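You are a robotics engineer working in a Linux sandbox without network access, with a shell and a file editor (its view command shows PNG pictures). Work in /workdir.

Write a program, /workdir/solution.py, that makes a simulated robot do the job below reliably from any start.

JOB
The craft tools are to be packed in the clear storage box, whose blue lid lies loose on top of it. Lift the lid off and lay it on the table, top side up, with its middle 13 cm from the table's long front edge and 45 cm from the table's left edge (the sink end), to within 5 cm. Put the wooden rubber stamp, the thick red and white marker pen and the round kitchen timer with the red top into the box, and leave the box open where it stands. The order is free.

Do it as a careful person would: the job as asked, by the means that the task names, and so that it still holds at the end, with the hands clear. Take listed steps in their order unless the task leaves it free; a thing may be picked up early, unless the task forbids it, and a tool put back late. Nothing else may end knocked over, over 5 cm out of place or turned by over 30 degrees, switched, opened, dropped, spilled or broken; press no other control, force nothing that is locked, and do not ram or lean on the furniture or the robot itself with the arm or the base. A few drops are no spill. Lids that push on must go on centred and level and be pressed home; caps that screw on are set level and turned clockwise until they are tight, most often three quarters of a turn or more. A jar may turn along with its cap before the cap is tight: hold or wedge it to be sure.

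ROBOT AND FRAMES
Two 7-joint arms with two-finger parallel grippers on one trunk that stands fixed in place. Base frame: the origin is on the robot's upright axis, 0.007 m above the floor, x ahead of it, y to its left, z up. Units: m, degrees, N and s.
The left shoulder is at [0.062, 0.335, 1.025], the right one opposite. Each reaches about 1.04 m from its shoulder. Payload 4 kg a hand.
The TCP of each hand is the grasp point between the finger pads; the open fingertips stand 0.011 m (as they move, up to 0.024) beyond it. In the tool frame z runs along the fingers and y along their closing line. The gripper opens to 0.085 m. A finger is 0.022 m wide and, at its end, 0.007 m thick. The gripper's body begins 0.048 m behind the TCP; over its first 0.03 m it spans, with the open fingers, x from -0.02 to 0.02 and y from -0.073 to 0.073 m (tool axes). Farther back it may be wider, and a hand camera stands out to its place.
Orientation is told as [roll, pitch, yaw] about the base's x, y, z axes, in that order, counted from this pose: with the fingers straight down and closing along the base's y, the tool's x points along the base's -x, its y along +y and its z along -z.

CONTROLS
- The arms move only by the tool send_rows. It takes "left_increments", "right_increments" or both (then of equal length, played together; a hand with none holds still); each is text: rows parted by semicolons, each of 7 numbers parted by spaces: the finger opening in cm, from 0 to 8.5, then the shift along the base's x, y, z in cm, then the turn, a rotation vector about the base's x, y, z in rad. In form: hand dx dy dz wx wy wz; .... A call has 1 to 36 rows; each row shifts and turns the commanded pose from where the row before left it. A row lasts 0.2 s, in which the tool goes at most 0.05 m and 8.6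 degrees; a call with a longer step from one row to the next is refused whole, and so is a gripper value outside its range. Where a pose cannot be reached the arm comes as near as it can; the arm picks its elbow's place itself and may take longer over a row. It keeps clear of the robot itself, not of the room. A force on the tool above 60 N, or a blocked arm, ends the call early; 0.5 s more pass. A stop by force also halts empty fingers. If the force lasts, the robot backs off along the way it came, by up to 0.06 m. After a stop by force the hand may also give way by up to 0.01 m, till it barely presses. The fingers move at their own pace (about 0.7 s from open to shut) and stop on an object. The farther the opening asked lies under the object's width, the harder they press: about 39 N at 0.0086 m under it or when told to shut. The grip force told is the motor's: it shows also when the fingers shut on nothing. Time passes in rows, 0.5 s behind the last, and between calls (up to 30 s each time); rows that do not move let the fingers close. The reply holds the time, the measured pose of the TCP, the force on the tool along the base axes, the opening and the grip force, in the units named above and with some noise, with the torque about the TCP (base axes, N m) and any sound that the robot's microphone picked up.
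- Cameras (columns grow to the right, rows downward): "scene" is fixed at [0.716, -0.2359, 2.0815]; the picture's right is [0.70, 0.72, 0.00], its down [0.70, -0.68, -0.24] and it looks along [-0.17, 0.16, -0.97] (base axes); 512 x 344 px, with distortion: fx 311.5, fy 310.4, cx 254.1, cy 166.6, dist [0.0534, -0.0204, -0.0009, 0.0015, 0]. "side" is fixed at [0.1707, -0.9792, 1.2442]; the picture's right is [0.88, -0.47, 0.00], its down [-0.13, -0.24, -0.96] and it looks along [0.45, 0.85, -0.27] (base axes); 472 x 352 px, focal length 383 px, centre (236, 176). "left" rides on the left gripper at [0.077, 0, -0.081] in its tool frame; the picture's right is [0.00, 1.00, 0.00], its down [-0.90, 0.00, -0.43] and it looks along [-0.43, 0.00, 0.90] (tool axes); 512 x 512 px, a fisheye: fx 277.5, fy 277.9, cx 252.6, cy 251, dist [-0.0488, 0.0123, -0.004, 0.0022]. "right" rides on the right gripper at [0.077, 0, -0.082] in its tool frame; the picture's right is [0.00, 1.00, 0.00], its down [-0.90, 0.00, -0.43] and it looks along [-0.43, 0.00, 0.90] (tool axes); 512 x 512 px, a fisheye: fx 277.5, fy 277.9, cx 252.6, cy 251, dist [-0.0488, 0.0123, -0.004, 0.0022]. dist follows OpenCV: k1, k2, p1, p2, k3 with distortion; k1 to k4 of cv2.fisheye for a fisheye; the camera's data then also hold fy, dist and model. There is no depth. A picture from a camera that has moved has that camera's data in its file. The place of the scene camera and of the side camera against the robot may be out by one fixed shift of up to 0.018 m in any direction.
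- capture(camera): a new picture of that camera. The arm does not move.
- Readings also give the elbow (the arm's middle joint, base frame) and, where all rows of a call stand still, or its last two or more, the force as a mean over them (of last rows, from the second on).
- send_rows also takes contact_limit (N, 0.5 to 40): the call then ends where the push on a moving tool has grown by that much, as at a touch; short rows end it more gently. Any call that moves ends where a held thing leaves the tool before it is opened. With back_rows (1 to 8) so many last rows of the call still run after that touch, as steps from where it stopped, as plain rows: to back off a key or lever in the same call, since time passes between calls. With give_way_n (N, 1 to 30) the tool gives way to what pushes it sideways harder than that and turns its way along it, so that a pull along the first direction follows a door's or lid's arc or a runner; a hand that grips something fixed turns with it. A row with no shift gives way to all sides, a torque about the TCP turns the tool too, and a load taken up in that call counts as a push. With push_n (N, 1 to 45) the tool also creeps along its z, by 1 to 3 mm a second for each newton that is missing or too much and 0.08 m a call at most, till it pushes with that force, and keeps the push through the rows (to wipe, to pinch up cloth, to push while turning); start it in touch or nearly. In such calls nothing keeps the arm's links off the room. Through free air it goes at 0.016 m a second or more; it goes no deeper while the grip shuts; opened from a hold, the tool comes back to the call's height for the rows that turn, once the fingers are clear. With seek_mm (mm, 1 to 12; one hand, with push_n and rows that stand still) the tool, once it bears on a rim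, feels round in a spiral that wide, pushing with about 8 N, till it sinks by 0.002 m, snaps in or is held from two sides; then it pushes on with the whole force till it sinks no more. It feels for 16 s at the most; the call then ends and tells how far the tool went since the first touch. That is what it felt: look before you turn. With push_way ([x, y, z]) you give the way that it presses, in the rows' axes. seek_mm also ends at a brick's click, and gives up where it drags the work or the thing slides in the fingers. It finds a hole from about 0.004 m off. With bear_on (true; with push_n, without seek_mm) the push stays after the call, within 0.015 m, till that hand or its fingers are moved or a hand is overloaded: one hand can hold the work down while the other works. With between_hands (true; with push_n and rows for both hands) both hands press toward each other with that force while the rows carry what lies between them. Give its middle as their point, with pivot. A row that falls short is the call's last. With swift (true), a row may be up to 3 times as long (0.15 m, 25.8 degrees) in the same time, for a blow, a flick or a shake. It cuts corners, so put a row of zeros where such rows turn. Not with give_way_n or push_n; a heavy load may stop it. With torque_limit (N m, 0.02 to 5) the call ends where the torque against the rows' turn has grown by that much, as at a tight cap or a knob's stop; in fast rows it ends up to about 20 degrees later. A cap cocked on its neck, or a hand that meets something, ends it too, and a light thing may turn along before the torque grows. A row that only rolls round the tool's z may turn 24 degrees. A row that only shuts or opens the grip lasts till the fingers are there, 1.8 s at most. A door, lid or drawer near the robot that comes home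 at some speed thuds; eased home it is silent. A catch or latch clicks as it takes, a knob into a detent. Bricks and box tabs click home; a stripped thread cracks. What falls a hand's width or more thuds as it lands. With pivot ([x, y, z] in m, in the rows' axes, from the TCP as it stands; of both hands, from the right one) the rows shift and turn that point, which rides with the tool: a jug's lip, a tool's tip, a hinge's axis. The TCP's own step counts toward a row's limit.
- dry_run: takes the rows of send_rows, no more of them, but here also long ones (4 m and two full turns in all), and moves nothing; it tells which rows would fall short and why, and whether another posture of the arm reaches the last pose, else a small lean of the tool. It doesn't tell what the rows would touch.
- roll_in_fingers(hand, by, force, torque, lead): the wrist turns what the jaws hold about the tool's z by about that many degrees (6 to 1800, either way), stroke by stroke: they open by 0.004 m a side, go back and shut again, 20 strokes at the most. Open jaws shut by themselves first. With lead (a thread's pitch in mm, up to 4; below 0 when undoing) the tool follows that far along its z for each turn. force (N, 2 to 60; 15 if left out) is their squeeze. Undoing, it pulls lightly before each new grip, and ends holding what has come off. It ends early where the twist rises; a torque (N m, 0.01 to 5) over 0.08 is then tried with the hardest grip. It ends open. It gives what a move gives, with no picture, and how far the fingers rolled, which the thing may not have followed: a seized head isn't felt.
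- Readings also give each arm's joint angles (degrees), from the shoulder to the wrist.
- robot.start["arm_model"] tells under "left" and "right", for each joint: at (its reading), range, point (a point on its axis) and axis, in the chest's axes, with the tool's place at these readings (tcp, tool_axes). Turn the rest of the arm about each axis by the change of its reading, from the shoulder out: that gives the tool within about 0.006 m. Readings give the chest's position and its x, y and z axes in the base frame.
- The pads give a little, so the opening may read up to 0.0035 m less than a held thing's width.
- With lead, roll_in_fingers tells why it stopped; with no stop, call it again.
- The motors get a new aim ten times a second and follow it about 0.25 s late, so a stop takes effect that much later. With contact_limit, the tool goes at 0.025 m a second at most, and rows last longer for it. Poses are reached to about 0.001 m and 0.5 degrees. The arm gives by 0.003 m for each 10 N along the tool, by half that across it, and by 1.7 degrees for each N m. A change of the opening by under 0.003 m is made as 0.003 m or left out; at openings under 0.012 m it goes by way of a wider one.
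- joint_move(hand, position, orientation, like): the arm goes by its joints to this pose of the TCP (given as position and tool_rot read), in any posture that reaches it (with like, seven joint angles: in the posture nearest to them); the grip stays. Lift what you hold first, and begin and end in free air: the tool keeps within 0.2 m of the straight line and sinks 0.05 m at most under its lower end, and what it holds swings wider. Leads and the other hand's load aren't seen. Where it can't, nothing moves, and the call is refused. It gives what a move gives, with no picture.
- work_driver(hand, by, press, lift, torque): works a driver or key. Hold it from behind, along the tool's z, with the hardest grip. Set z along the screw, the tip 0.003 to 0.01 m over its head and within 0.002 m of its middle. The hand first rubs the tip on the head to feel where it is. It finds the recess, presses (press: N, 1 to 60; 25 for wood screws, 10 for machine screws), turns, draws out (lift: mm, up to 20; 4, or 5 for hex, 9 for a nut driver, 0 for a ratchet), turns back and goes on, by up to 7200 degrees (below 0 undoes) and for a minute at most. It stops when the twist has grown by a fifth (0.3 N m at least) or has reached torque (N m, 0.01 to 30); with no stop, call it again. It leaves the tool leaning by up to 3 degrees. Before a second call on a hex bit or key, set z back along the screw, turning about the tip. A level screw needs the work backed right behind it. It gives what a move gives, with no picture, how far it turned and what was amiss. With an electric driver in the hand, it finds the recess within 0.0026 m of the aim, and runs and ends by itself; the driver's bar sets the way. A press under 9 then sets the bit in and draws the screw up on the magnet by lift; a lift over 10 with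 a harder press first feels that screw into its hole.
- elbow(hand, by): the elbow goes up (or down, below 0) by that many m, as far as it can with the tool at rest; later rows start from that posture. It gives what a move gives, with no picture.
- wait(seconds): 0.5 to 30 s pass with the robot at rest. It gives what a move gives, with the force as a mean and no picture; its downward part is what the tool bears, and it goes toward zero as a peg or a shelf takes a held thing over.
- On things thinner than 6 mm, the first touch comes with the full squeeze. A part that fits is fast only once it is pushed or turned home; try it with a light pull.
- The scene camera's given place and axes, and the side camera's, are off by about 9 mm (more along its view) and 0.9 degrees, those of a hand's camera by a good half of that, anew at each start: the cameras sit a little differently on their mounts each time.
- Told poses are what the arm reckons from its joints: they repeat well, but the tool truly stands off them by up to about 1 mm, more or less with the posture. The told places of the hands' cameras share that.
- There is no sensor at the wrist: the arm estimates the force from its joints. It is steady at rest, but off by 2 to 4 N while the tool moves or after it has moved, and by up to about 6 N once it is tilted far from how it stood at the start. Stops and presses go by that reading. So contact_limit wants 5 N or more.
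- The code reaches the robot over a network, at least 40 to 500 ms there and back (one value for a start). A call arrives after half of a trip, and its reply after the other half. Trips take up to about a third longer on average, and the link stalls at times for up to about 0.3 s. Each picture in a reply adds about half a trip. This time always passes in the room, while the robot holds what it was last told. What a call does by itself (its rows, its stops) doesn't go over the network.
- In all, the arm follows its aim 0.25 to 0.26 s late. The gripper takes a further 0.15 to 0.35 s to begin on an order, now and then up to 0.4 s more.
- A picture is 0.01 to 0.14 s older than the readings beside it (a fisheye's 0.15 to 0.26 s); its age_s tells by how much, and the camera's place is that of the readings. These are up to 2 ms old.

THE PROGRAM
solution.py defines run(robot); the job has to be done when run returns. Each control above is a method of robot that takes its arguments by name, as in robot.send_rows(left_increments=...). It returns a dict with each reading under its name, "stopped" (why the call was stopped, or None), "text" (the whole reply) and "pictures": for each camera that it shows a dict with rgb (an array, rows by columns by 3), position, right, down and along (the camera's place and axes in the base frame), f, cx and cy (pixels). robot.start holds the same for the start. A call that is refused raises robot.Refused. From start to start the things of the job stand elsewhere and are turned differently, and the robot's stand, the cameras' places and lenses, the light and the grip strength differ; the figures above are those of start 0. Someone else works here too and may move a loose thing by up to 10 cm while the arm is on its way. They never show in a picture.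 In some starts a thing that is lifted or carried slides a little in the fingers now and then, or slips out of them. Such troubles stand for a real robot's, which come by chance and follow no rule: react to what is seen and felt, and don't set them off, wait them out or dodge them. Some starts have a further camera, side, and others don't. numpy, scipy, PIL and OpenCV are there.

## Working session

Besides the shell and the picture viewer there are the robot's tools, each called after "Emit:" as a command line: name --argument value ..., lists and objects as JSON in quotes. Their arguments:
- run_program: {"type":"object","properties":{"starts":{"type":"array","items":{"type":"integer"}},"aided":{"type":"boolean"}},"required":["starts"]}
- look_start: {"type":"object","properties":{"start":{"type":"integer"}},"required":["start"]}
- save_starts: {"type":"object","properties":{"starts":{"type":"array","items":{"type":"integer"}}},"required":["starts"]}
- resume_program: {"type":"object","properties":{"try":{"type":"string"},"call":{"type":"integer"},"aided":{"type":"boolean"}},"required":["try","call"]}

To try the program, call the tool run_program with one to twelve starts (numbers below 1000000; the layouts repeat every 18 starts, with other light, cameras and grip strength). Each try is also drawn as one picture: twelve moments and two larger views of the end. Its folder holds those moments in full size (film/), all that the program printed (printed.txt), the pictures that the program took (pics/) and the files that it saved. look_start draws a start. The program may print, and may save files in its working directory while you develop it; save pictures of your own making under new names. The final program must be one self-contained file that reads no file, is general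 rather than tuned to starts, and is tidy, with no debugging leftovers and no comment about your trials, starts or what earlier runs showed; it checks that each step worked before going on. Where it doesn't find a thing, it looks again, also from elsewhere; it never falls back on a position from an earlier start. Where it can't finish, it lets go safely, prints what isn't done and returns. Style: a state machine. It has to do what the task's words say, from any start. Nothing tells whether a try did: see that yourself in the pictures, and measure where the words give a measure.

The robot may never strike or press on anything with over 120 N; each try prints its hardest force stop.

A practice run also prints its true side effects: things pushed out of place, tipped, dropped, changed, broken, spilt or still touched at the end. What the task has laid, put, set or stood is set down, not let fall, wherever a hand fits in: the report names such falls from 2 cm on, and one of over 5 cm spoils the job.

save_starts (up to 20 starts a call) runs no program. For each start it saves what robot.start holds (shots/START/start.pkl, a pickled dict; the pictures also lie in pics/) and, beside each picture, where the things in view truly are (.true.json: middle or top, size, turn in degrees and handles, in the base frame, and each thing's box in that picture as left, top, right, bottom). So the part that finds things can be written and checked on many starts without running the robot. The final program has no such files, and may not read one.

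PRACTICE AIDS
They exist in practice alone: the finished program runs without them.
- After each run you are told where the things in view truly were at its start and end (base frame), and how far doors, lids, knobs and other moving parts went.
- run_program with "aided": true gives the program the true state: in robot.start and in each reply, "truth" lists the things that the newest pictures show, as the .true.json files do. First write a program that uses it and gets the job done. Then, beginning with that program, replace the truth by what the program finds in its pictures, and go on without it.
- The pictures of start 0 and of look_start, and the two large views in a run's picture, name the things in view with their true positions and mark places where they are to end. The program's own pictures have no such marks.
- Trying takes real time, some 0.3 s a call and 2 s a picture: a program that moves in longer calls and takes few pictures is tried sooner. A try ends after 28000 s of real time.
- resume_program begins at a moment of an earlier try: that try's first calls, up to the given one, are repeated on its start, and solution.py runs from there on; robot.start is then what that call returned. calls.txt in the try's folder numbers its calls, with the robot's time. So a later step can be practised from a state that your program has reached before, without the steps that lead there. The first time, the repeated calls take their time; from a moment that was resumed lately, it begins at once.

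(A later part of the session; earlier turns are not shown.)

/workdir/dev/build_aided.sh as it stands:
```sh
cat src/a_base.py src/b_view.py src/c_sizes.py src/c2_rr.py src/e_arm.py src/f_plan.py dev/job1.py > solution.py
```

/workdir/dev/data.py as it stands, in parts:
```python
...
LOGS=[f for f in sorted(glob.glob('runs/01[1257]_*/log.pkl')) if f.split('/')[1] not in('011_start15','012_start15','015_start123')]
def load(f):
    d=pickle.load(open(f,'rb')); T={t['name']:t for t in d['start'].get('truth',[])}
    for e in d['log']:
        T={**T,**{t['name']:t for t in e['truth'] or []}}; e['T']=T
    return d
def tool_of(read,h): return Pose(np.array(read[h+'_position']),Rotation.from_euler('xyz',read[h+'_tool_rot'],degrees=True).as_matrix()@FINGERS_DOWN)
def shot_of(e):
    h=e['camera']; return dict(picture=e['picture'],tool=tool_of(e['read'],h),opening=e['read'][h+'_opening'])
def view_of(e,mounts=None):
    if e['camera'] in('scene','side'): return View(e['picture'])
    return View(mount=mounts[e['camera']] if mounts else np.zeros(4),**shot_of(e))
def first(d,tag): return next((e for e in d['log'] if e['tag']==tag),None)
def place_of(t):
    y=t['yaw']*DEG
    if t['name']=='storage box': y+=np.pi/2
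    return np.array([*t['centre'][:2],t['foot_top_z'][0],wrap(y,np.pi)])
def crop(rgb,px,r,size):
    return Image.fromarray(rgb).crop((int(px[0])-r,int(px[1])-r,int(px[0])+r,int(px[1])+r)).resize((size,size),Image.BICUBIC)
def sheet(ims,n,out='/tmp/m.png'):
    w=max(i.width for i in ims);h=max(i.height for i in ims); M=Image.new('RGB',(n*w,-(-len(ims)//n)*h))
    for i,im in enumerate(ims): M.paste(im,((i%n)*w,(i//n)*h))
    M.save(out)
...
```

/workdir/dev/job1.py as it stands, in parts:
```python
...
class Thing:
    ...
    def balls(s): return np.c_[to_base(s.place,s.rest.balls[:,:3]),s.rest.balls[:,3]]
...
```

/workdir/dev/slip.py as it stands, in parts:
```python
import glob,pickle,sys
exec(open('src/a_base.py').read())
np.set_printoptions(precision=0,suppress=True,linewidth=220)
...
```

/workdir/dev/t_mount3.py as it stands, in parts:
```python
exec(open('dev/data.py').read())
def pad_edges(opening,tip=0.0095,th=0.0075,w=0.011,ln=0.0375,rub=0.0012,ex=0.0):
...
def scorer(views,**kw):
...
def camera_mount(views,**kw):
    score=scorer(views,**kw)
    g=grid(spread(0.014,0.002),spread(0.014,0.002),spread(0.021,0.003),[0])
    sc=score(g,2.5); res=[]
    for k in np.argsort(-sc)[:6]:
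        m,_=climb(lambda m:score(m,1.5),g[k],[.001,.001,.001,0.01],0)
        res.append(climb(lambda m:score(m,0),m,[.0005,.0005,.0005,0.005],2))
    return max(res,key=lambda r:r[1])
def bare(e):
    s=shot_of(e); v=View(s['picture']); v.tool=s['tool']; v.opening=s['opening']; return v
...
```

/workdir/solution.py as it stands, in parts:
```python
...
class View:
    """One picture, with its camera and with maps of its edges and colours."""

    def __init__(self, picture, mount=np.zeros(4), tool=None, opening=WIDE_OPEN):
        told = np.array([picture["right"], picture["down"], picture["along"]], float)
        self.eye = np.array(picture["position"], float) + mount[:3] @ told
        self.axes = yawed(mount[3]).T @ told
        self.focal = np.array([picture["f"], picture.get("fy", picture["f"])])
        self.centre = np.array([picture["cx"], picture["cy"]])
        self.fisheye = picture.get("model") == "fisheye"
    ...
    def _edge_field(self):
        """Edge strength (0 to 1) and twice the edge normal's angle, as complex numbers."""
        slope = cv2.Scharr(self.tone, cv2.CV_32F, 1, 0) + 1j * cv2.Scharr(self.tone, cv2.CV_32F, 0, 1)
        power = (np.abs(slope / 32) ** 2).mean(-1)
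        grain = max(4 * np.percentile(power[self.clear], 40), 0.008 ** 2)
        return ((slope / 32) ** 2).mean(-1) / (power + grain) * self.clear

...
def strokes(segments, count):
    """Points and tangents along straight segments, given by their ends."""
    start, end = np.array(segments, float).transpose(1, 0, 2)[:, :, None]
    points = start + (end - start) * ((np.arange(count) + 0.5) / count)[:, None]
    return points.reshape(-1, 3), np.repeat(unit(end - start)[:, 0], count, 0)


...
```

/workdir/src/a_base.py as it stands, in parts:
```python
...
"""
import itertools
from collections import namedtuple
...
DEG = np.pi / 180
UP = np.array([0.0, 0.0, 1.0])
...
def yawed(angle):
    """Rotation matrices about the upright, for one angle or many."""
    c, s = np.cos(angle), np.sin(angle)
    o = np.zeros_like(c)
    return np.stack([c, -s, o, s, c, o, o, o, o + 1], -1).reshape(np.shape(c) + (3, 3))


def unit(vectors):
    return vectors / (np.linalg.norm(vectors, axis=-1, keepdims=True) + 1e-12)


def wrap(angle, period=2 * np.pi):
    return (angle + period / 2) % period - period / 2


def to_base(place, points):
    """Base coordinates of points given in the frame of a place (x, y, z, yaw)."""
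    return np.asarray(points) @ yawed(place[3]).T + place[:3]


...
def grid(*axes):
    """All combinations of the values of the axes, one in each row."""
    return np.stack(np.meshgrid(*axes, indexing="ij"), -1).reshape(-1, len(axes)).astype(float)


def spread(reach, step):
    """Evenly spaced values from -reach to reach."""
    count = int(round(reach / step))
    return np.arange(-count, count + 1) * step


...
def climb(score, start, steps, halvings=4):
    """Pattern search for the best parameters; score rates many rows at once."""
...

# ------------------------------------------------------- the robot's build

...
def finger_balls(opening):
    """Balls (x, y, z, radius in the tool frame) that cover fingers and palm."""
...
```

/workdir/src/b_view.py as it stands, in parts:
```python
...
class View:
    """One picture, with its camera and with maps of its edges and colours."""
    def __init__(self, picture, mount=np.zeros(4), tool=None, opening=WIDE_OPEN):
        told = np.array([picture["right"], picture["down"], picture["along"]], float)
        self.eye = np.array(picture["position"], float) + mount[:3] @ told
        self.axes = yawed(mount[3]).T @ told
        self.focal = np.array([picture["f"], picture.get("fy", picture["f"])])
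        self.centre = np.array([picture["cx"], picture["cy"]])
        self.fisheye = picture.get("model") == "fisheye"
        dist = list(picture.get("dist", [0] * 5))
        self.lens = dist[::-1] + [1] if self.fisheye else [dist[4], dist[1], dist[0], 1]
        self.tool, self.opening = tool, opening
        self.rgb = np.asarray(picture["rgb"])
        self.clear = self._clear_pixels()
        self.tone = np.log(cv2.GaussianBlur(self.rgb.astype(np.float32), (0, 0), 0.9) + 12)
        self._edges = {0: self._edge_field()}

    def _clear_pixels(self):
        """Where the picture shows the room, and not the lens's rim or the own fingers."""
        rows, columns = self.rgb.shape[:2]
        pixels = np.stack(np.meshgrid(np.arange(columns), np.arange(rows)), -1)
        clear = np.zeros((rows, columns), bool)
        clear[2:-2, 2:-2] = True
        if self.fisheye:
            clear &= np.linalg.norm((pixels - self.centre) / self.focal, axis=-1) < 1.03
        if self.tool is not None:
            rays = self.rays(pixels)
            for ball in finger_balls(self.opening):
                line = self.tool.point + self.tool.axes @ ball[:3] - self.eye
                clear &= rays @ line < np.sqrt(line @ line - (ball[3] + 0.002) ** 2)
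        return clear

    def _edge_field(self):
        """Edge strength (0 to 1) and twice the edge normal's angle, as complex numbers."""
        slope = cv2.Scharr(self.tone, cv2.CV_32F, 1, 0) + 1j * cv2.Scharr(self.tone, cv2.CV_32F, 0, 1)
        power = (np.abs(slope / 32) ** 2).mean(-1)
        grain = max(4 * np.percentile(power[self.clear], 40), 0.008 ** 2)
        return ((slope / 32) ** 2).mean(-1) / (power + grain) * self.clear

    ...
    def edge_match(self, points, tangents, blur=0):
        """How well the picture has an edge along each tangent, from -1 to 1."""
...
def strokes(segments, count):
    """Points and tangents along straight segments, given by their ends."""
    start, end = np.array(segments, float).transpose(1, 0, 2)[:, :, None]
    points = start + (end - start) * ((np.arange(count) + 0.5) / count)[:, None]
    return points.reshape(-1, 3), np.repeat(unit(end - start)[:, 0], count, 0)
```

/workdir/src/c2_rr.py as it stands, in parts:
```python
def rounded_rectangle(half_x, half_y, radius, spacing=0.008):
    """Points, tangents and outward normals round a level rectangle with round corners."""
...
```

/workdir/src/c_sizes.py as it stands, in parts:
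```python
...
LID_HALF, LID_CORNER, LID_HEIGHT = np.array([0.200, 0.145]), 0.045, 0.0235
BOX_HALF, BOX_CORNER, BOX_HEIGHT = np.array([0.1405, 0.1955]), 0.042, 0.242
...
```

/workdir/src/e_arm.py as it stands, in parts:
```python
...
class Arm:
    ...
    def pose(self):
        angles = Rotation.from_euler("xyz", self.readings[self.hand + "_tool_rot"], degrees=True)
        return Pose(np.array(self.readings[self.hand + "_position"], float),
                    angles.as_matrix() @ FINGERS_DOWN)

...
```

View /tmp/m.png

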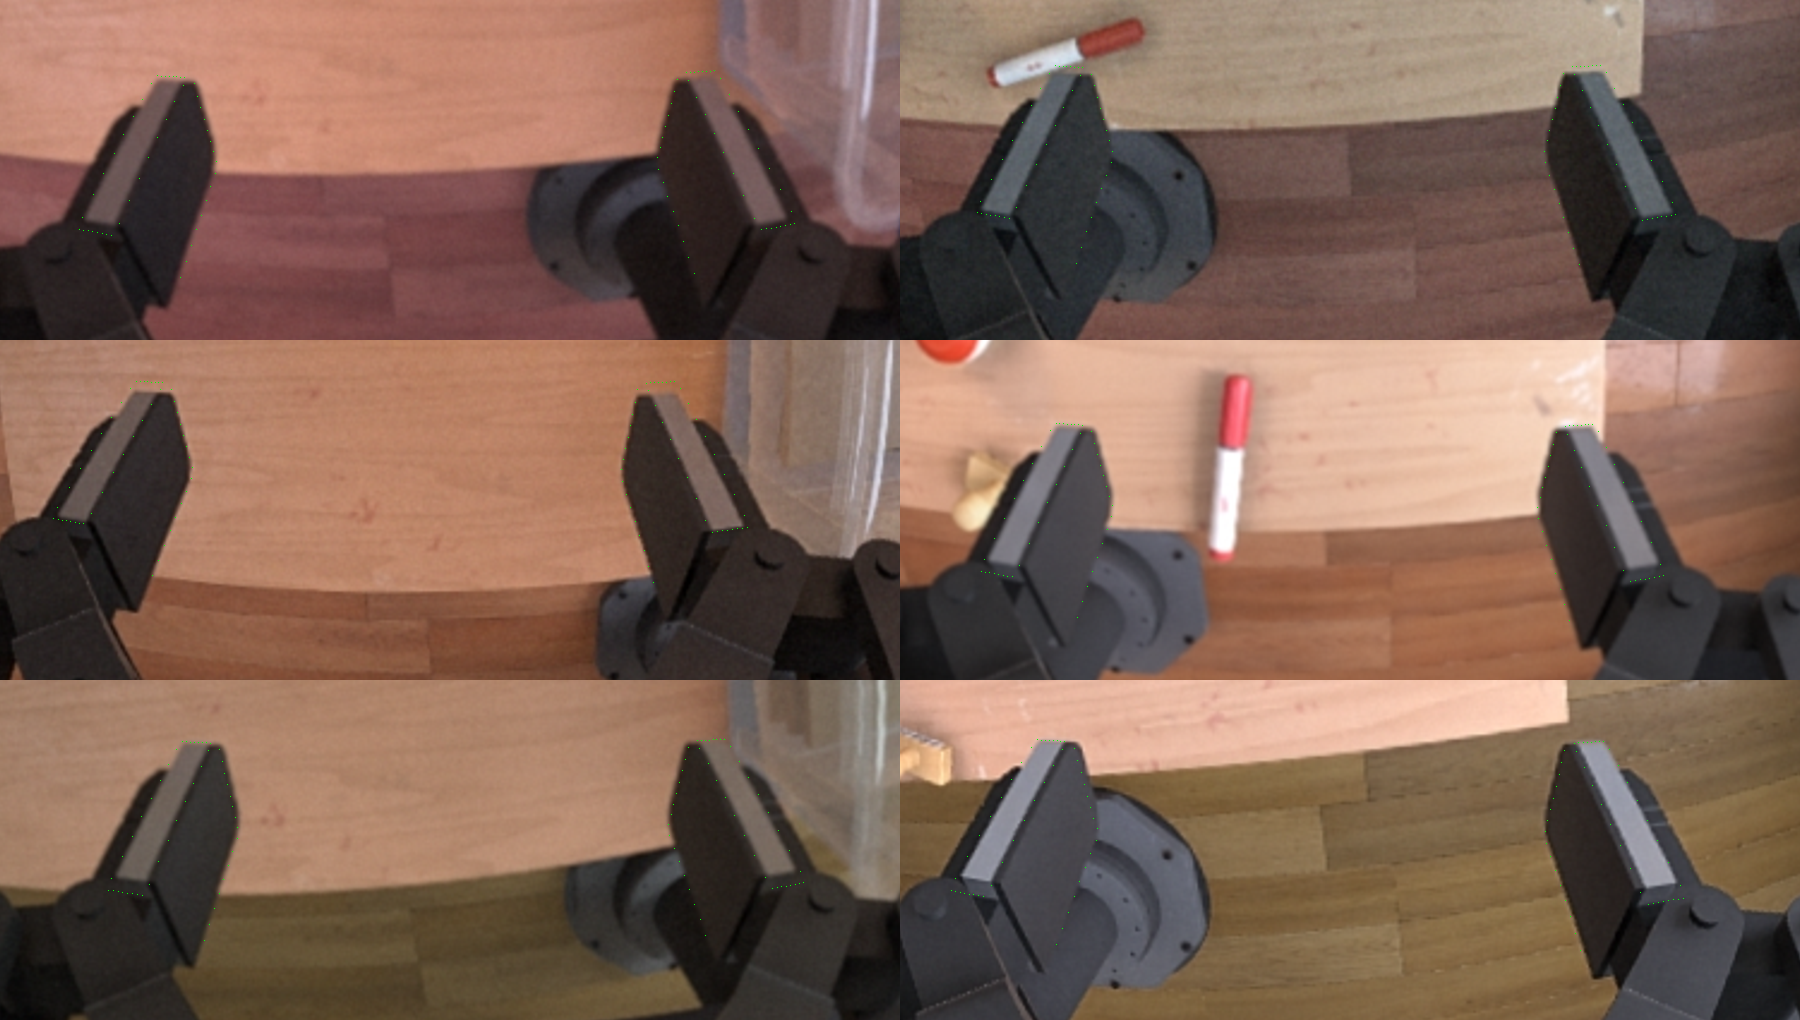

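```bash
cd /workdir && python - <<'EOF'
s=open('src/b_view.py').read()
s=s.replace("/ (power + grain) * self.clear","/ (cv2.dilate(power, np.ones((5, 5))) + grain) * self.clear")
open('src/b_view.py','w').write(s)
EOF
cat > dev/t_mount4.py <<'EOF'
__name__='x'
exec(open('dev/t_mount3.py').read())
def pad_edges(opening,tip=0.0095,th=0.0072,w=0.011,ln=0.0365,rub=0.0015,rnd=0.001,wi=0.0105,ex=0):
    segs=[]
    for s in (-1,1):
        i,r,o=s*(opening/2+ex+np.array([0,rub,th])); t=tip-rnd
        segs+=[((w,r,t),(w,o,t)),((0.008,i,tip),(-0.008,i,tip)),((-wi,i,tip-.002),(-wi,i,tip-0.03)),((w,o,t),(w,o,tip-ln)),((w,r,t),(w,r,tip-ln)),((w,r,tip-ln),(w,o,tip-ln))]
    return strokes(segs,8)
keep=[]
for f in LOGS[:10]:
    d=load(f)
    for t in ('L2','R2'):
        vs=[bare(first(d,t))]; keep.append([vs,camera_mount(vs)[0]])
base=dict(th=0.0072,ln=0.0365,rub=0.0015,rnd=0.001,wi=0.0105)
for it in range(5):
  for k,dv in (('th',.0002),('ln',.0004),('rub',.0002),('rnd',.0004),('wi',.0004)):
    R=[[climb(lambda m:scorer(vs,**{**base,k:base[k]+j*dv})(m,0),m,[.0003,.0003,.0003,0.003],1) for vs,m in keep] for j in (-2,-1,0,1,2)]
    sc=[np.mean([r[1] for r in rr]) for rr in R]; j=np.argmax(sc); base[k]+=(j-2)*dv
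    for kk,r in zip(keep,R[j]): kk[1]=r[0]
  print({k:round(float(v),4) for k,v in base.items()},max(sc))
print(np.mean([k[1] for k in keep],0)*1000)
EOF
python dev/t_mount4.py
```

```text
{'th': 0.0068, 'ln': 0.0361, 'rub': 0.0017, 'rnd': 0.0018, 'wi': 0.0101} 0.6485369840761966
{'th': 0.007, 'ln': 0.0365, 'rub': 0.0017, 'rnd': 0.0022, 'wi': 0.0101} 0.6671945714518653
{'th': 0.007, 'ln': 0.0365, 'rub': 0.0017, 'rnd': 0.0022, 'wi': 0.0101} 0.6671945714518653
{'th': 0.007, 'ln': 0.0365, 'rub': 0.0017, 'rnd': 0.0022, 'wi': 0.0101} 0.6671945714518653
{'th': 0.007, 'ln': 0.0365, 'rub': 0.0017, 'rnd': 0.0022, 'wi': 0.0101} 0.6671945714518653
[-1.   0.2 -1.7  0. ]
```

```bash
cd /workdir && python - <<'EOF'
s=open('src/b_view.py').read()
s=s.replace("        self.tool, self.opening = tool, opening\n","")
s=s.replace("self.clear = self._clear_pixels()","self.clear = self._clear_pixels(tool, opening)").replace("def _clear_pixels(self):","def _clear_pixels(self, tool, opening):")
s=s.replace("self.tool","tool").replace("self.opening","opening")
s+='''def pad_edges(opening):
    """Points and tangents on the edges of the finger pads that the hand's camera sees."""
    segments = []
    for side in (-1, 1):
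        face, inner, outer = side * (opening / 2 + np.array([0, 0.0017, 0.007]))
        flank = [(0.011, inner, 0.0073), (0.011, outer, 0.0073),
                 (0.011, outer, -0.027), (0.011, inner, -0.027)]
        segments += zip(flank, flank[1:] + flank[:1])
        segments += [((0.008, face, 0.0095), (-0.008, face, 0.0095)),
                     ((-0.010, face, 0.0075), (-0.010, face, -0.020))]
    return strokes(segments, 8)


def find_mount(shots):
    """Shift and roll of a hand's camera on its mount, from where it sees its own fingers."""
    views = [View(shot["picture"]) for shot in shots]

    def score(mounts, blur):
        total = 0
        for view, shot in zip(views, shots):
            points, tangents = [part @ shot["tool"].axes.T for part in pad_edges(shot["opening"])]
            seen = (points + shot["tool"].point - view.eye) @ view.axes.T - mounts[:, None, :3]
            seen = view.eye + seen @ yawed(mounts[:, 3]) @ view.axes
            total += view.edge_match(seen, tangents, blur).mean(1)
        return total / len(views)

    mounts = grid(spread(0.014, 0.002), spread(0.014, 0.002), spread(0.024, 0.003), [0])
    return search(score, mounts, [0.001, 0.001, 0.0015, 0.01], tries=4)[0]


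'''
open('src/b_view.py','w').write(s)
s=open('src/a_base.py').read()
s=s.replace('''# ------------------------------------------------------- the robot's build''','''def search(score, guesses, steps, tries=3):
    """Best parameters and their score: a blurred look at all guesses, a sharp one at the best."""
    parts = np.array_split(guesses, len(guesses) // 2000 + 1)
    values = np.concatenate([score(part, 2.5) for part in parts])
    fits = []
    for _ in range(tries):
        guess = guesses[values.argmax()]
        values[(np.abs(guesses - guess) <= 3 * np.array(steps)).all(1)] = -np.inf
        rough, _ = climb(lambda rows: score(rows, 1.5), guess, steps, 0)
        fits.append(climb(lambda rows: score(rows, 0), rough, np.divide(steps, 2), 2))
    return max(fits, key=lambda fit: fit[1])


# ------------------------------------------------------- the robot's build''')
open('src/a_base.py','w').write(s)
EOF
cat >> dev/data.py <<'EOF'
def mounts_of(f,d):
    c=f.replace('log.pkl','mounts.pkl')
    if not os.path.exists(c):
        pickle.dump({h:find_mount([shot_of(first(d,t)) for t in tags]) for h,tags in (('left',['L1','L3']),('right',['R1','R2']))},open(c,'wb'))
    return pickle.load(open(c,'rb'))
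def heat(A,k=8):
    A=np.asarray(A); return Image.fromarray(cv2.applyColorMap((np.clip(A/A.max(),0,1)*255).astype(np.uint8),cv2.COLORMAP_JET)[...,::-1]).resize((A.shape[1]*k,A.shape[0]*k),0)
EOF
cat > dev/t_prof.py <<'EOF'
exec(open('dev/data.py').read())
off=np.arange(-30,11)*.001; hs=np.arange(30,-31,-1)*.001
acc={}
for f in LOGS:
    d=load(f); m=mounts_of(f,d)
    for name,tags,half,cr,z0 in (('box lid',['R1','L1','L4','pre'],LID_HALF,0.06,0),('storage box',['B1','B2','end','carry marker pen'],BOX_HALF,0.06,BOX_HEIGHT)):
        for tag in tags:
            e=first(d,tag); v=view_of(e,m); pl=place_of(e['T'][name]); P,T,N=rounded_rectangle(*half,cr,0.02)
            k=np.abs(N).max(1)>0.9999; P,T,N=to_base(pl,P[k]),T[k]@yawed(pl[3]).T,N[k]@yawed(pl[3]).T
            Q=P+off[None,:,None,None]*N+(z0+hs[:,None,None,None])*UP
            s=v.edge_match(Q,T); face=((v.eye-P)*N).sum(1)>0
            for fc in (True,False): acc[name,fc]=acc.get((name,fc),0)+s[...,face==fc].sum(-1)
for k,A in acc.items():
    pk=(A==ndimage.maximum_filter(A,5))&(A>0.3*A.max()); print(k,[(round(off[j]*1000),round(hs[i]*1000),int(A[i,j])) for i,j in zip(*np.nonzero(pk))])
sheet([heat(A) for A in acc.values()],4)
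EOF
python dev/t_prof.py
```

```text
('box lid', True) [(-27, 30, 366), (-1, 30, 394), (-10, 29, 393), (6, 29, 293), (-11, 26, 402), (5, 25, 327), (-17, 23, 374), (-30, 21, 400), (-3, 21, 407), (-13, 16, 394), (-4, 15, 349), (-23, 11, 363), (-15, 11, 370), (-6, 8, 329), (-25, 5, 326), (-8, 2, 331), (-1, 0, 534), (-21, -7, 311), (-12, -8, 361), (-15, -16, 314), (-25, -17, 337), (-7, -19, 380), (-18, -23, 300)]
('box lid', False) [(-19, 25, 1020), (-1, 22, 1312), (-9, 21, 1118), (-30, 20, 1100), (-15, 12, 898), (-8, 9, 946), (-1, 8, 893), (8, 6, 916), (-8, 1, 908), (0, -2, 986), (-17, -11, 499), (-10, -19, 534), (-1, -20, 609), (-11, -30, 460)]
('storage box', True) [(3, 24, 73), (1, 21, 72), (5, 16, 60), (-3, 15, 77), (3, 13, 61), (-5, 12, 75), (0, 8, 59), (7, 4, 43), (-12, 1, 72), (9, 1, 43), (0, -8, 47), (-19, -10, 66), (-12, -11, 64), (-22, -15, 67), (-15, -16, 63), (-1, -17, 41), (-24, -18, 67), (-9, -23, 49), (-21, -27, 66), (-30, -28, 62)]
('storage box', False) [(-16, 17, 662), (-15, 7, 634), (-2, 2, 1014), (0, -10, 741), (-11, -11, 670)]
```

View /tmp/m.png

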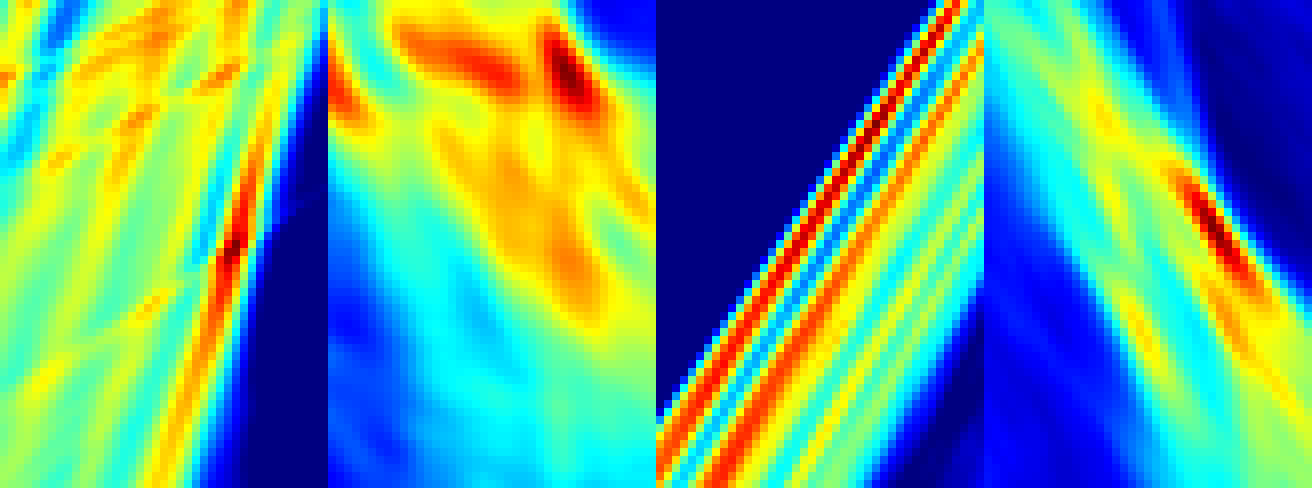

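```bash
cd /workdir && cat > src/b_view.py <<'EOF'
# ---------------------------------------------------------------- pictures

class View:
    """One picture, with its camera and with maps of its edges and colours."""

    def __init__(self, picture, mount=np.zeros(4)):
        told = np.array([picture["right"], picture["down"], picture["along"]], float)
        self.eye = np.array(picture["position"], float) + mount[:3] @ told
        self.axes = yawed(mount[3]).T @ told
        self.focal = np.array([picture["f"], picture.get("fy", picture["f"])])
        self.centre = np.array([picture["cx"], picture["cy"]])
        self.fisheye = picture.get("model") == "fisheye"
        dist = list(picture.get("dist", [0] * 5))
        self.lens = dist[::-1] + [1] if self.fisheye else [dist[4], dist[1], dist[0], 1]

        self.rgb = np.asarray(picture["rgb"])
        rows, columns = self.rgb.shape[:2]
        self.pixels = np.stack(np.meshgrid(np.arange(columns), np.arange(rows)), -1)
        self.clear = np.zeros((rows, columns), np.float32)
        self.clear[2:-2, 2:-2] = 1
        if self.fisheye:
            self.clear *= np.linalg.norm((self.pixels - self.centre) / self.focal, axis=-1) < 1.03

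        tone = np.log(cv2.GaussianBlur(self.rgb.astype(np.float32), (0, 0), 0.9) + 12)
        red, green, blue = (tone - np.median(tone[self.clear > 0], 0)).transpose(2, 0, 1)
        self.maps = {"edges": self._edge_field(tone),
                     "red": ramp(red - green, 0.2, 0.4),
                     "blue": ramp(blue - red, 0.4, 0.7) * ramp(blue - green, 0.22, 0.36)}
        self._hide(self.clear == 0)

    def _edge_field(self, tone):
        """Edge strength (0 to 1) and twice the edge normal's angle, as complex numbers."""
        slope = (cv2.Scharr(tone, -1, 1, 0) + 1j * cv2.Scharr(tone, -1, 0, 1)) / 32
        power = (np.abs(slope) ** 2).mean(-1)
        grain = max(4 * np.percentile(power[self.clear > 0], 40), 0.008 ** 2)
        return (slope ** 2).mean(-1) / (cv2.dilate(power, np.ones((5, 5))) + grain)

    def _hide(self, mask):
        self.clear = self.clear * ~mask
        self.maps = {name: image * ~mask for name, image in self.maps.items()}
        self._blurred = {}

    def without(self, balls=(), solid=None):
        """The same view, less what these balls or the solid with these corner points cover."""
        mask = np.zeros(self.clear.shape, np.uint8)
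        if solid is not None:
            hull = cv2.convexHull(self.project(solid).round().astype(np.int32))
            mask = cv2.dilate(cv2.fillConvexPoly(mask, hull, 1), np.ones((7, 7)))
        rays = self.rays(self.pixels) if len(balls) else None
        for ball in balls:
            line = ball[:3] - self.eye
            mask |= rays @ line > np.sqrt(max(line @ line - (ball[3] + 0.002) ** 2, 0))
        view = copy.copy(self)
        view._hide(mask > 0)
        return view

    def edges(self, blur):
        if blur not in self._blurred:
            self._blurred[blur] = ndimage.gaussian_filter(self.maps["edges"], blur) * (1 + blur / 3)
        return self._blurred[blur]

    def project(self, points):
        seen = (points - self.eye) @ self.axes.T
        aside = np.hypot(seen[..., 0], seen[..., 1]) + 1e-12
        angle = np.arctan2(aside, seen[..., 2])
        size = angle if self.fisheye else np.tan(np.minimum(angle, 1.5))
        size = size * np.polyval(self.lens, np.minimum(size ** 2, 1.5))
        return seen[..., :2] * (size / aside)[..., None] * self.focal + self.centre

    def rays(self, pixels):
        offset = (np.asarray(pixels, float) - self.centre) / self.focal
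        size = shown = np.linalg.norm(offset, axis=-1, keepdims=True) + 1e-12
        for _ in range(3):
            size = shown / np.polyval(self.lens, np.minimum(size ** 2, 1.5))
        angle = size if self.fisheye else np.arctan(size)
        return np.concatenate([offset / shown * np.sin(angle), np.cos(angle)], -1) @ self.axes

    def sees(self, points):
        return read(self.clear, self.project(points))

    def colour(self, name, points):
        """From 1 where the points have that colour to -1 where they have another; 0 if unseen."""
        pixels = self.project(points)
        return 2 * read(self.maps[name], pixels) - read(self.clear, pixels)


class Trace:
    """Edges of a shape, given by points and tangents, as they would lie in a view."""

    def __init__(self, view, points, tangents):
        self.view, self.pixels = view, view.project(points)
        way = unit(view.project(points + 1e-4 * tangents) - self.pixels)
        self.right = way[..., ::-1] * [-1, 1]

    def match(self, blur, aside=0):
        """How well the picture has such an edge, so many pixels to the right: -1 to 1."""
        field = read(self.view.edges(blur), self.pixels + aside * self.right)
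        return (field * (self.right[..., 0] - 1j * self.right[..., 1]) ** 2).real

    def step(self, colour, aside):
        """By how much a colour is stronger on the left of the edge than on its right."""
        image = self.view.maps[colour]
        left, right = (read(image, self.pixels + side * self.right) for side in (-aside, aside))
        return (left - right) * read(self.view.clear, self.pixels + aside * self.right)


def read(image, pixels):
    return ndimage.map_coordinates(image, [pixels[..., 1], pixels[..., 0]], order=1)


def ramp(values, low, high):
    return np.clip((values - low) / (high - low), 0, 1)


def strokes(segments, count):
    """Points and tangents along straight segments, given by their ends."""
    start, end = np.array(segments, float).transpose(1, 0, 2)[:, :, None]
    points = start + (end - start) * ((np.arange(count) + 0.5) / count)[:, None]
    return points.reshape(-1, 3), np.repeat(unit(end - start)[:, 0], count, 0)


def placed(places, points, *directions):
    """Points and directions of a shape in the base frame, for each of many places."""
    axes = yawed(-places[:, 3])
    return [points @ axes + places[:, None, :3]] + [part @ axes for part in directions]


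def pad_edges(opening):
    """Points and tangents on the edges of the finger pads that the hand's camera sees."""
    segments = []
    for side in (-1, 1):
        face, inner, outer = side * (opening / 2 + np.array([0, 0.0017, 0.007]))
        flank = [(0.011, inner, 0.0073), (0.011, outer, 0.0073),
                 (0.011, outer, -0.027), (0.011, inner, -0.027)]
        segments += zip(flank, flank[1:] + flank[:1])
        segments += [((0.008, face, 0.0095), (-0.008, face, 0.0095)),
                     ((-0.010, face, 0.0075), (-0.010, face, -0.020))]
    return strokes(segments, 8)


def find_mount(shots):
    """Shift and roll of a hand's camera on its mount, from where it sees its own fingers."""
    views = [View(shot.picture) for shot in shots]

    def score(mounts, blur):
        total = 0
        for view, shot in zip(views, shots):
            points, tangents = [part @ shot.pose.axes.T for part in pad_edges(shot.opening)]
            seen = (points + shot.pose.point - view.eye) @ view.axes.T - mounts[:, None, :3]
            seen = view.eye + seen @ yawed(mounts[:, 3]) @ view.axes
            total += Trace(view, seen, tangents).match(blur).mean(1)
        return total / len(views)

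    mounts = grid(spread(0.014, 0.002), spread(0.014, 0.002), spread(0.024, 0.003), [0])
    return search(score, mounts, [0.001, 0.001, 0.0015, 0.01], tries=4)[0]


Shot = namedtuple("Shot", "picture pose opening")


def balls_at(pose, balls):
    return np.c_[balls[:, :3] @ pose.axes.T + pose.point, balls[:, 3]]


def hand_view(shot, mount):
    return View(shot.picture, mount).without(balls_at(shot.pose, finger_balls(shot.opening)))


EOF
sed -i 's/^import itertools/import copy/' src/a_base.py
cat > src/d_find.py <<'EOF'
# ------------------------------------------- finding lid, box and table

def slab_trace(view, places, half, corner, low, high):
    """The silhouette of a level slab with round corners, seen from above."""
    points, tangents, normals = placed(places, *rounded_rectangle(*(half - 0.001), corner, 0.015))
    facing = ((view.eye - points) * normals).sum(-1, keepdims=True) > 0
    return Trace(view, points + np.where(facing, low, high) * UP, tangents)


def slab_corners(place, half, corner, low, high):
    outline = to_base(place, rounded_rectangle(*half, corner)[0])
    return np.vstack([outline + low * UP, outline + high * UP])


def spot_lid(views, places):
    """The one of many places where a blue patch is most like the lid, and how much so."""
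    inside = grid(spread(0.17, 0.085), spread(0.12, 0.06), [LID_HEIGHT])
    outside = rounded_rectangle(*(LID_HALF + 0.025), LID_CORNER, 0.08)[0] + LID_HEIGHT * UP
    values = sum(view.colour("blue", placed(places, inside)[0]).mean(1)
                 - view.colour("blue", placed(places, outside)[0]).mean(1) for view in views)
    return places[values.argmax()], values.max() / (2 * len(views))


def fit_lid(views, guess, reach=0.04, rise=0.03):
    """The lid's place near a guess, and how well its outline fits."""
    def score(places, blur):
        total = 0
        for view in views:
            trace = slab_trace(view, places, LID_HALF, LID_CORNER, 0, LID_HEIGHT - 0.0015)
            total += (trace.match(blur) + trace.step("blue", 2 + 3 * blur)).mean(1) / 2
        return total / len(views)

    changes = grid(spread(reach, 0.01), spread(reach, 0.01), spread(rise, 0.01), spread(0.08, 0.04))
    return search(score, guess + changes, [0.004, 0.004, 0.004 * (rise > 0), 0.015], tries=1)


def fit_box(views, guess, reach=0.06):
    """The box's place near a guess, and how well its rim fits."""
    def score(places, blur):
        total = 0
        for view in views:
            trace = slab_trace(view, places, BOX_HALF, BOX_CORNER, BOX_HEIGHT - 0.009, BOX_HEIGHT)
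            total += (trace.match(blur) - 0.5 * trace.match(blur, aside=4 + blur)).mean(1)
        return total / len(views)

    changes = grid(spread(reach, 0.006), spread(reach, 0.006), [0], spread(2 * reach, 0.03))
    return search(score, guess + changes, [0.002, 0.002, 0, 0.01])


def fit_table(views, box):
    """The table's front left corner, and how well the weaker of the two edges fits."""
    def match(places, segment, blur):
        edge = placed(places, *strokes([segment], 60))
        seen = np.array([view.sees(edge[0]).mean(1) for view in views]) + 1e-6
        found = np.array([Trace(view, *edge).match(blur).mean(1) for view in views]) / seen
        return np.exp((seen * np.log(np.maximum(found, 0.03))).sum(0) / seen.sum(0))

    def front(places, blur):
        return match(places, [(0, -0.6, 0), (0, 0.7, 0)], blur)

    def left(ways, blur):
        corners = np.c_[to_base(edge, ways * [0, 1, 0]), np.full(len(ways), edge[3])]
        return match(corners, [(0.01, 0, 0), (0.28, 0, 0)], blur)

    changes = grid(np.arange(-0.3, -0.06, 0.004), [0], [0], spread(20 * DEG, 0.7 * DEG))
    edge, front_fit = search(front, box + changes, [0.002, 0, 0, 0.005], tries=5)
    way, left_fit = search(left, grid(np.arange(0.55, 1.2, 0.003)), [0.002], tries=5)
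    return np.r_[to_base(edge, [0, way[0], 0]), edge[3]], (front_fit, left_fit)


EOF
python - <<'EOF'
s=open('dev/data.py').read()
a=s.index('def shot_of'); b=s.index('def first')
s=s[:a]+'''def shot_of(e):
    h=e['camera']; return Shot(e['picture'],tool_of(e['read'],h),e['read'][h+'_opening'])
def view_of(e,mounts=None):
    if e['camera'] in('scene','side'): return View(e['picture'])
    return hand_view(shot_of(e),mounts[e['camera']] if mounts else np.zeros(4))
'''+s[b:]
s+='''
def err(a,b): return np.r_[(a-b)[:3]*1000,wrap(a[3]-b[3],np.pi)/DEG]
def table_of(d):
    leaf=d['log'][-1]['T']['wooden table leaf']; t=np.array([*leaf['top'],wrap((leaf['yaw']+90)*DEG,np.pi)]); t[:3]=to_base(t,[-0.15,0.83,0]); return t
'''
open('dev/data.py','w').write(s)
EOF
cat > dev/t_lid.py <<'EOF'
exec(open('dev/data.py').read())
E=[]
for f in LOGS:
    d=load(f); m=mounts_of(f,d); T=first(d,'L1')['T']; lt=place_of(T['box lid']); bt=place_of(T['storage box'])
    t0=time.time(); sc=View(d['start']['pictures']['scene'])
    g,q0=spot_lid([sc],grid(np.arange(0.35,0.9,0.02),spread(0.5,0.02),[1.02],spread(84*DEG,12*DEG)))
    V={t:view_of(first(d,t),m) for t in('R1','R2','L1','L2','L3','L4')}; t1=time.time()
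    vs=[V[t] for t in('R1','L1','L4')]
    lid,q=fit_lid(vs,g); t2=time.time()
    box,qb=fit_box([v.without(solid=slab_corners(lid,LID_HALF,LID_CORNER,0,LID_HEIGHT)) for v in vs],lid-[0,0,BOX_HEIGHT,0]); t3=time.time()
    solid=np.vstack([slab_corners(lid,LID_HALF,LID_CORNER,0,LID_HEIGHT),slab_corners(box,BOX_HALF,BOX_CORNER,BOX_HEIGHT,BOX_HEIGHT),slab_corners(box,BOX_HALF-.03,BOX_CORNER,0,0)])
    tb,qt=fit_table([V[t].without(solid=solid) for t in ('R1','R2','L1','L2','L3')],box); t4=time.time()
    E.append(np.r_[err(lid,lt),err(box,bt),err(tb,table_of(d))])
    print(f[9:-8],err(g,lt).round(),'%.2f'%q0,err(lid,lt),'%.2f'%q,err(box,bt),'%.2f'%qb,err(tb,table_of(d)),'%.2f %.2f'%qt,np.diff([t0,t1,t2,t3,t4]))
print(np.mean(E,0),np.std(E,0))
EOF
python dev/t_lid.py
```

```text
start0 [13.  5.  6. -3.] 0.92 [ 2.  -1.   1.   0.2] 0.40 [ 2.3 -2.   1.  -0.1] 0.14 [ 2.5 -1.6  1.   0.2] 0.69 0.74 [0.6 0.4 0.5 0.5]
start14 [  8. -38.  -8.   1.] 0.99 [-0.5  3.  -7.  -0.4] 0.39 [ 1.3  2.5 -7.   0.9] 0.11 [-8.8  6.2 -7.   0.5] 0.43 0.52 [0.6 0.4 0.5 0.5]
start16 [ 0. -5.  1.  5.] 1.00 [1.5 1.  1.5 0.2] 0.44 [ 2.  -0.2  0.5  0.3] 0.13 [ 3.5 -4.1  0.5 -0.1] 0.69 0.72 [0.6 0.5 0.5 0.5]
start1 [20.  2.  2. -4.] 1.00 [ 2.  1. -1.  0.] 0.50 [ 1.5  1.5 -1.   0.4] 0.17 [10.6  4.2 -2.  -0.6] 0.76 0.33 [0.6 0.4 0.5 0.5]
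start2 [-25.  30.   0.   1.] 0.98 [1.5 0.5 2.  0.2] 0.47 [ 2.3  1.   2.  -0.1] 0.15 [ 8.4  0.8  2.  -0.3] 0.71 0.69 [0.6 0.4 0.5 0.6]
start3 [ 3.  0. -4. -3.] 1.00 [ 0.5  0.5 -2.  -0.5] 0.40 [ 0.5 -0.8 -2.  -0.3] 0.13 [ 3.   3.1 -2.  -0.2] 0.72 0.63 [0.7 0.5 0.6 0.6]
start4 [-1.  1. -3. -4.] 0.91 [ -2.   -1.  -11.5  -0.6] 0.38 [ 10.    2.5 -11.5   0.5] 0.10 [-12.7  16.7 -11.5   0.5] 0.53 0.27 [0.6 0.4 0.5 0.6]
start5 [  2. -18.  -9.   2.] 0.96 [-0.5 -2.  -8.   0.3] 0.27 [ 6.5  0.8 -8.   0.7] 0.11 [-0.   6.1 -8.  -0. ] 0.53 0.37 [0.7 0.5 0.6 0.5]
start24 [12. 13.  1. -6.] 0.98 [-1.   3.  -6.5 -0.1] 0.40 [ 0.   1.  -6.5  0.1] 0.16 [ 1.4  4.6 -7.5 -0. ] 0.55 0.50 [0.6 0.4 0.6 0.6]
start25 [-17.  18. -10.  -1.] 0.99 [ 1.5  2.  -7.5 -1.2] 0.35 [12.5 -3.8 -7.5  1.2] 0.12 [-3.5  7.  -7.5  0.3] 0.46 0.49 [0.7 0.5 0.6 0.6]
start26 [ 14. -26.  -2.   1.] 0.86 [-1.5 -0.5 -3.5  0.4] 0.51 [-1.2  0.8 -3.5  0.1] 0.15 [ 3.   3.3 -3.5 -0.4] 0.65 0.68 [0.6 0.5 0.6 0.5]
start27 [  5. -17.  -3.   7.] 1.00 [ 2.  -1.   2.5  0.5] 0.49 [ 1.  -1.   2.5  0.1] 0.17 [-1.6 -0.3  2.5  0.5] 0.71 0.65 [0.6 0.4 0.6 0.6]
start28 [ -8. -18.  -5.   1.] 1.00 [ 0.  -0.5 -1.  -0.1] 0.45 [ 0.3  0.5 -1.  -0.1] 0.13 [ 6.9  3.2 -1.  -0.5] 0.60 0.63 [0.6 0.4 0.6 0.6]
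start29 [-30.   4.  -2.   4.] 0.30 [ 0.5 -0.5 -0.5  0.6] 0.30 [ 1.3 -2.3 -0.5  0.9] 0.12 [-5.6 -2.6 -0.5  0.6] 0.75 0.83 [0.6 0.4 0.6 0.6]
start30 [-16.  15.   9.   5.] 0.56 [ 1.5  0.  -1.   0.1] 0.30 [ 1.  -0.8 -1.  -0.4] 0.16 [12.5  4.6 -1.  -0.7] 0.62 0.60 [0.6 0.5 0.6 0.6]
start31 [  5. -22.   6.   6.] 0.97 [ 2.5  0.   3.5 -0.5] 0.32 [ 2.3  0.   3.5 -0.5] 0.14 [12.2  0.7  3.5 -0.6] 0.75 0.66 [0.6 0.4 0.5 0.5]
start35 [-34. -16.  -2.  -4.] 0.97 [ 1.5  1.5  0.  -0.7] 0.46 [ 2.   0.5  0.  -0.7] 0.14 [-1.   7.8  0.   0.3] 0.64 0.28 [0.6 0.5 0.6 0.6]
start123 [-31.   0. -10.  -4.] 0.93 [ 1.5  2.  -4.  -0.5] 0.37 [ 2.8 -0.8 -4.  -1.5] 0.10 [ 5.5  2.2 -4.  -0.2] 0.65 0.71 [0.6 0.5 0.5 0.5]
start15 [-11. -20.  -6.  -4.] 0.93 [ 2.   1.5 -3.  -0.4] 0.41 [ 0.  -0.3 -3.  -1. ] 0.14 [ 7.5  3.3 -3.  -0.3] 0.66 0.69 [0.6 0.5 0.6 0.6]
start22 [19.  1.  8. -4.] 0.97 [-1. -2. -3.  0.] 0.50 [ 0.  -1.2 -3.  -0.1] 0.18 [-4.  -1.7 -3.   0.3] 0.68 0.41 [0.6 0.4 0.5 0.5]
[ 0.7  0.4 -2.4 -0.1  2.4 -0.1 -2.5  0.   2.   3.2 -2.6 -0. ] [1.3 1.4 3.9 0.5 3.3 1.5 3.8 0.6 6.6 4.5 3.9 0.4]
```

```bash
cd /workdir && cat > dev/t_lid2.py <<'EOF'
exec(open('dev/data.py').read())
ims=[]
for f in LOGS:
    if f[14:-8] not in sys.argv[1:]: continue
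    d=load(f); m=mounts_of(f,d); T=first(d,'L1')['T']; lt=place_of(T['box lid']); bt=place_of(T['storage box']); print(m['left']*1000,m['right']*1000)
    for t in('R1','L4'):
        v=view_of(first(d,t),m); lid,q=fit_lid([v],lt,0.01,0.02); print(f,t,err(lid,lt),q)
        im=Image.fromarray(v.rgb); dr=ImageDraw.Draw(im)
        for p in slab_trace(v,lt[None],LID_HALF,LID_CORNER,0,0.022).pixels[0]: dr.point(tuple(p.round()),(0,255,0))
        for p in slab_trace(v,bt[None],BOX_HALF,BOX_CORNER,0.233,0.242).pixels[0]: dr.point(tuple(p.round()),(255,0,0))
        ims+=[im.crop((0,0,420,300)),Image.fromarray((v.maps['blue']*255).astype(np.uint8)).convert('RGB').crop((0,0,420,300))]
sheet(ims,4)
EOF
python dev/t_lid2.py 4 5 29 30
```

```text
[ 4.2 -2.4  5.1  0. ] [1.6 0.  4.9 0. ]
runs/012_start4/log.pkl R1 [  0.   19.  -10.   -0.4] 0.45027926735200724
runs/012_start4/log.pkl L4 [ -1.5  -1.  -13.   -0.9] 0.4758119885628227
[-1.5  1.9  2.4  1.2] [-8.1  3.3 -5.8  2.5]
runs/012_start5/log.pkl R1 [  4.   11.  -26.5   0.2] 0.30861997409088426
runs/012_start5/log.pkl L4 [0.  0.  0.  0.4] 0.31304335130592553
[ -3.8   0.8 -12.6   0. ] [ 3.  -2.1 15.4 -5. ]
runs/015_start29/log.pkl R1 [  1.    2.5 -13.    0.6] 0.3544257064273996
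runs/015_start29/log.pkl L4 [  0.5  -5.5 -19.    0.4] 0.2935609742109305
[-4.6  5.4  6.9  3.8] [ 3.3 -4.5 -1.9  0. ]
runs/015_start30/log.pkl R1 [ 8.5  3.  -8.5  0.2] 0.5121121187207878
runs/015_start30/log.pkl L4 [10.  -0.5  2.   0. ] 0.2247445700552503
```

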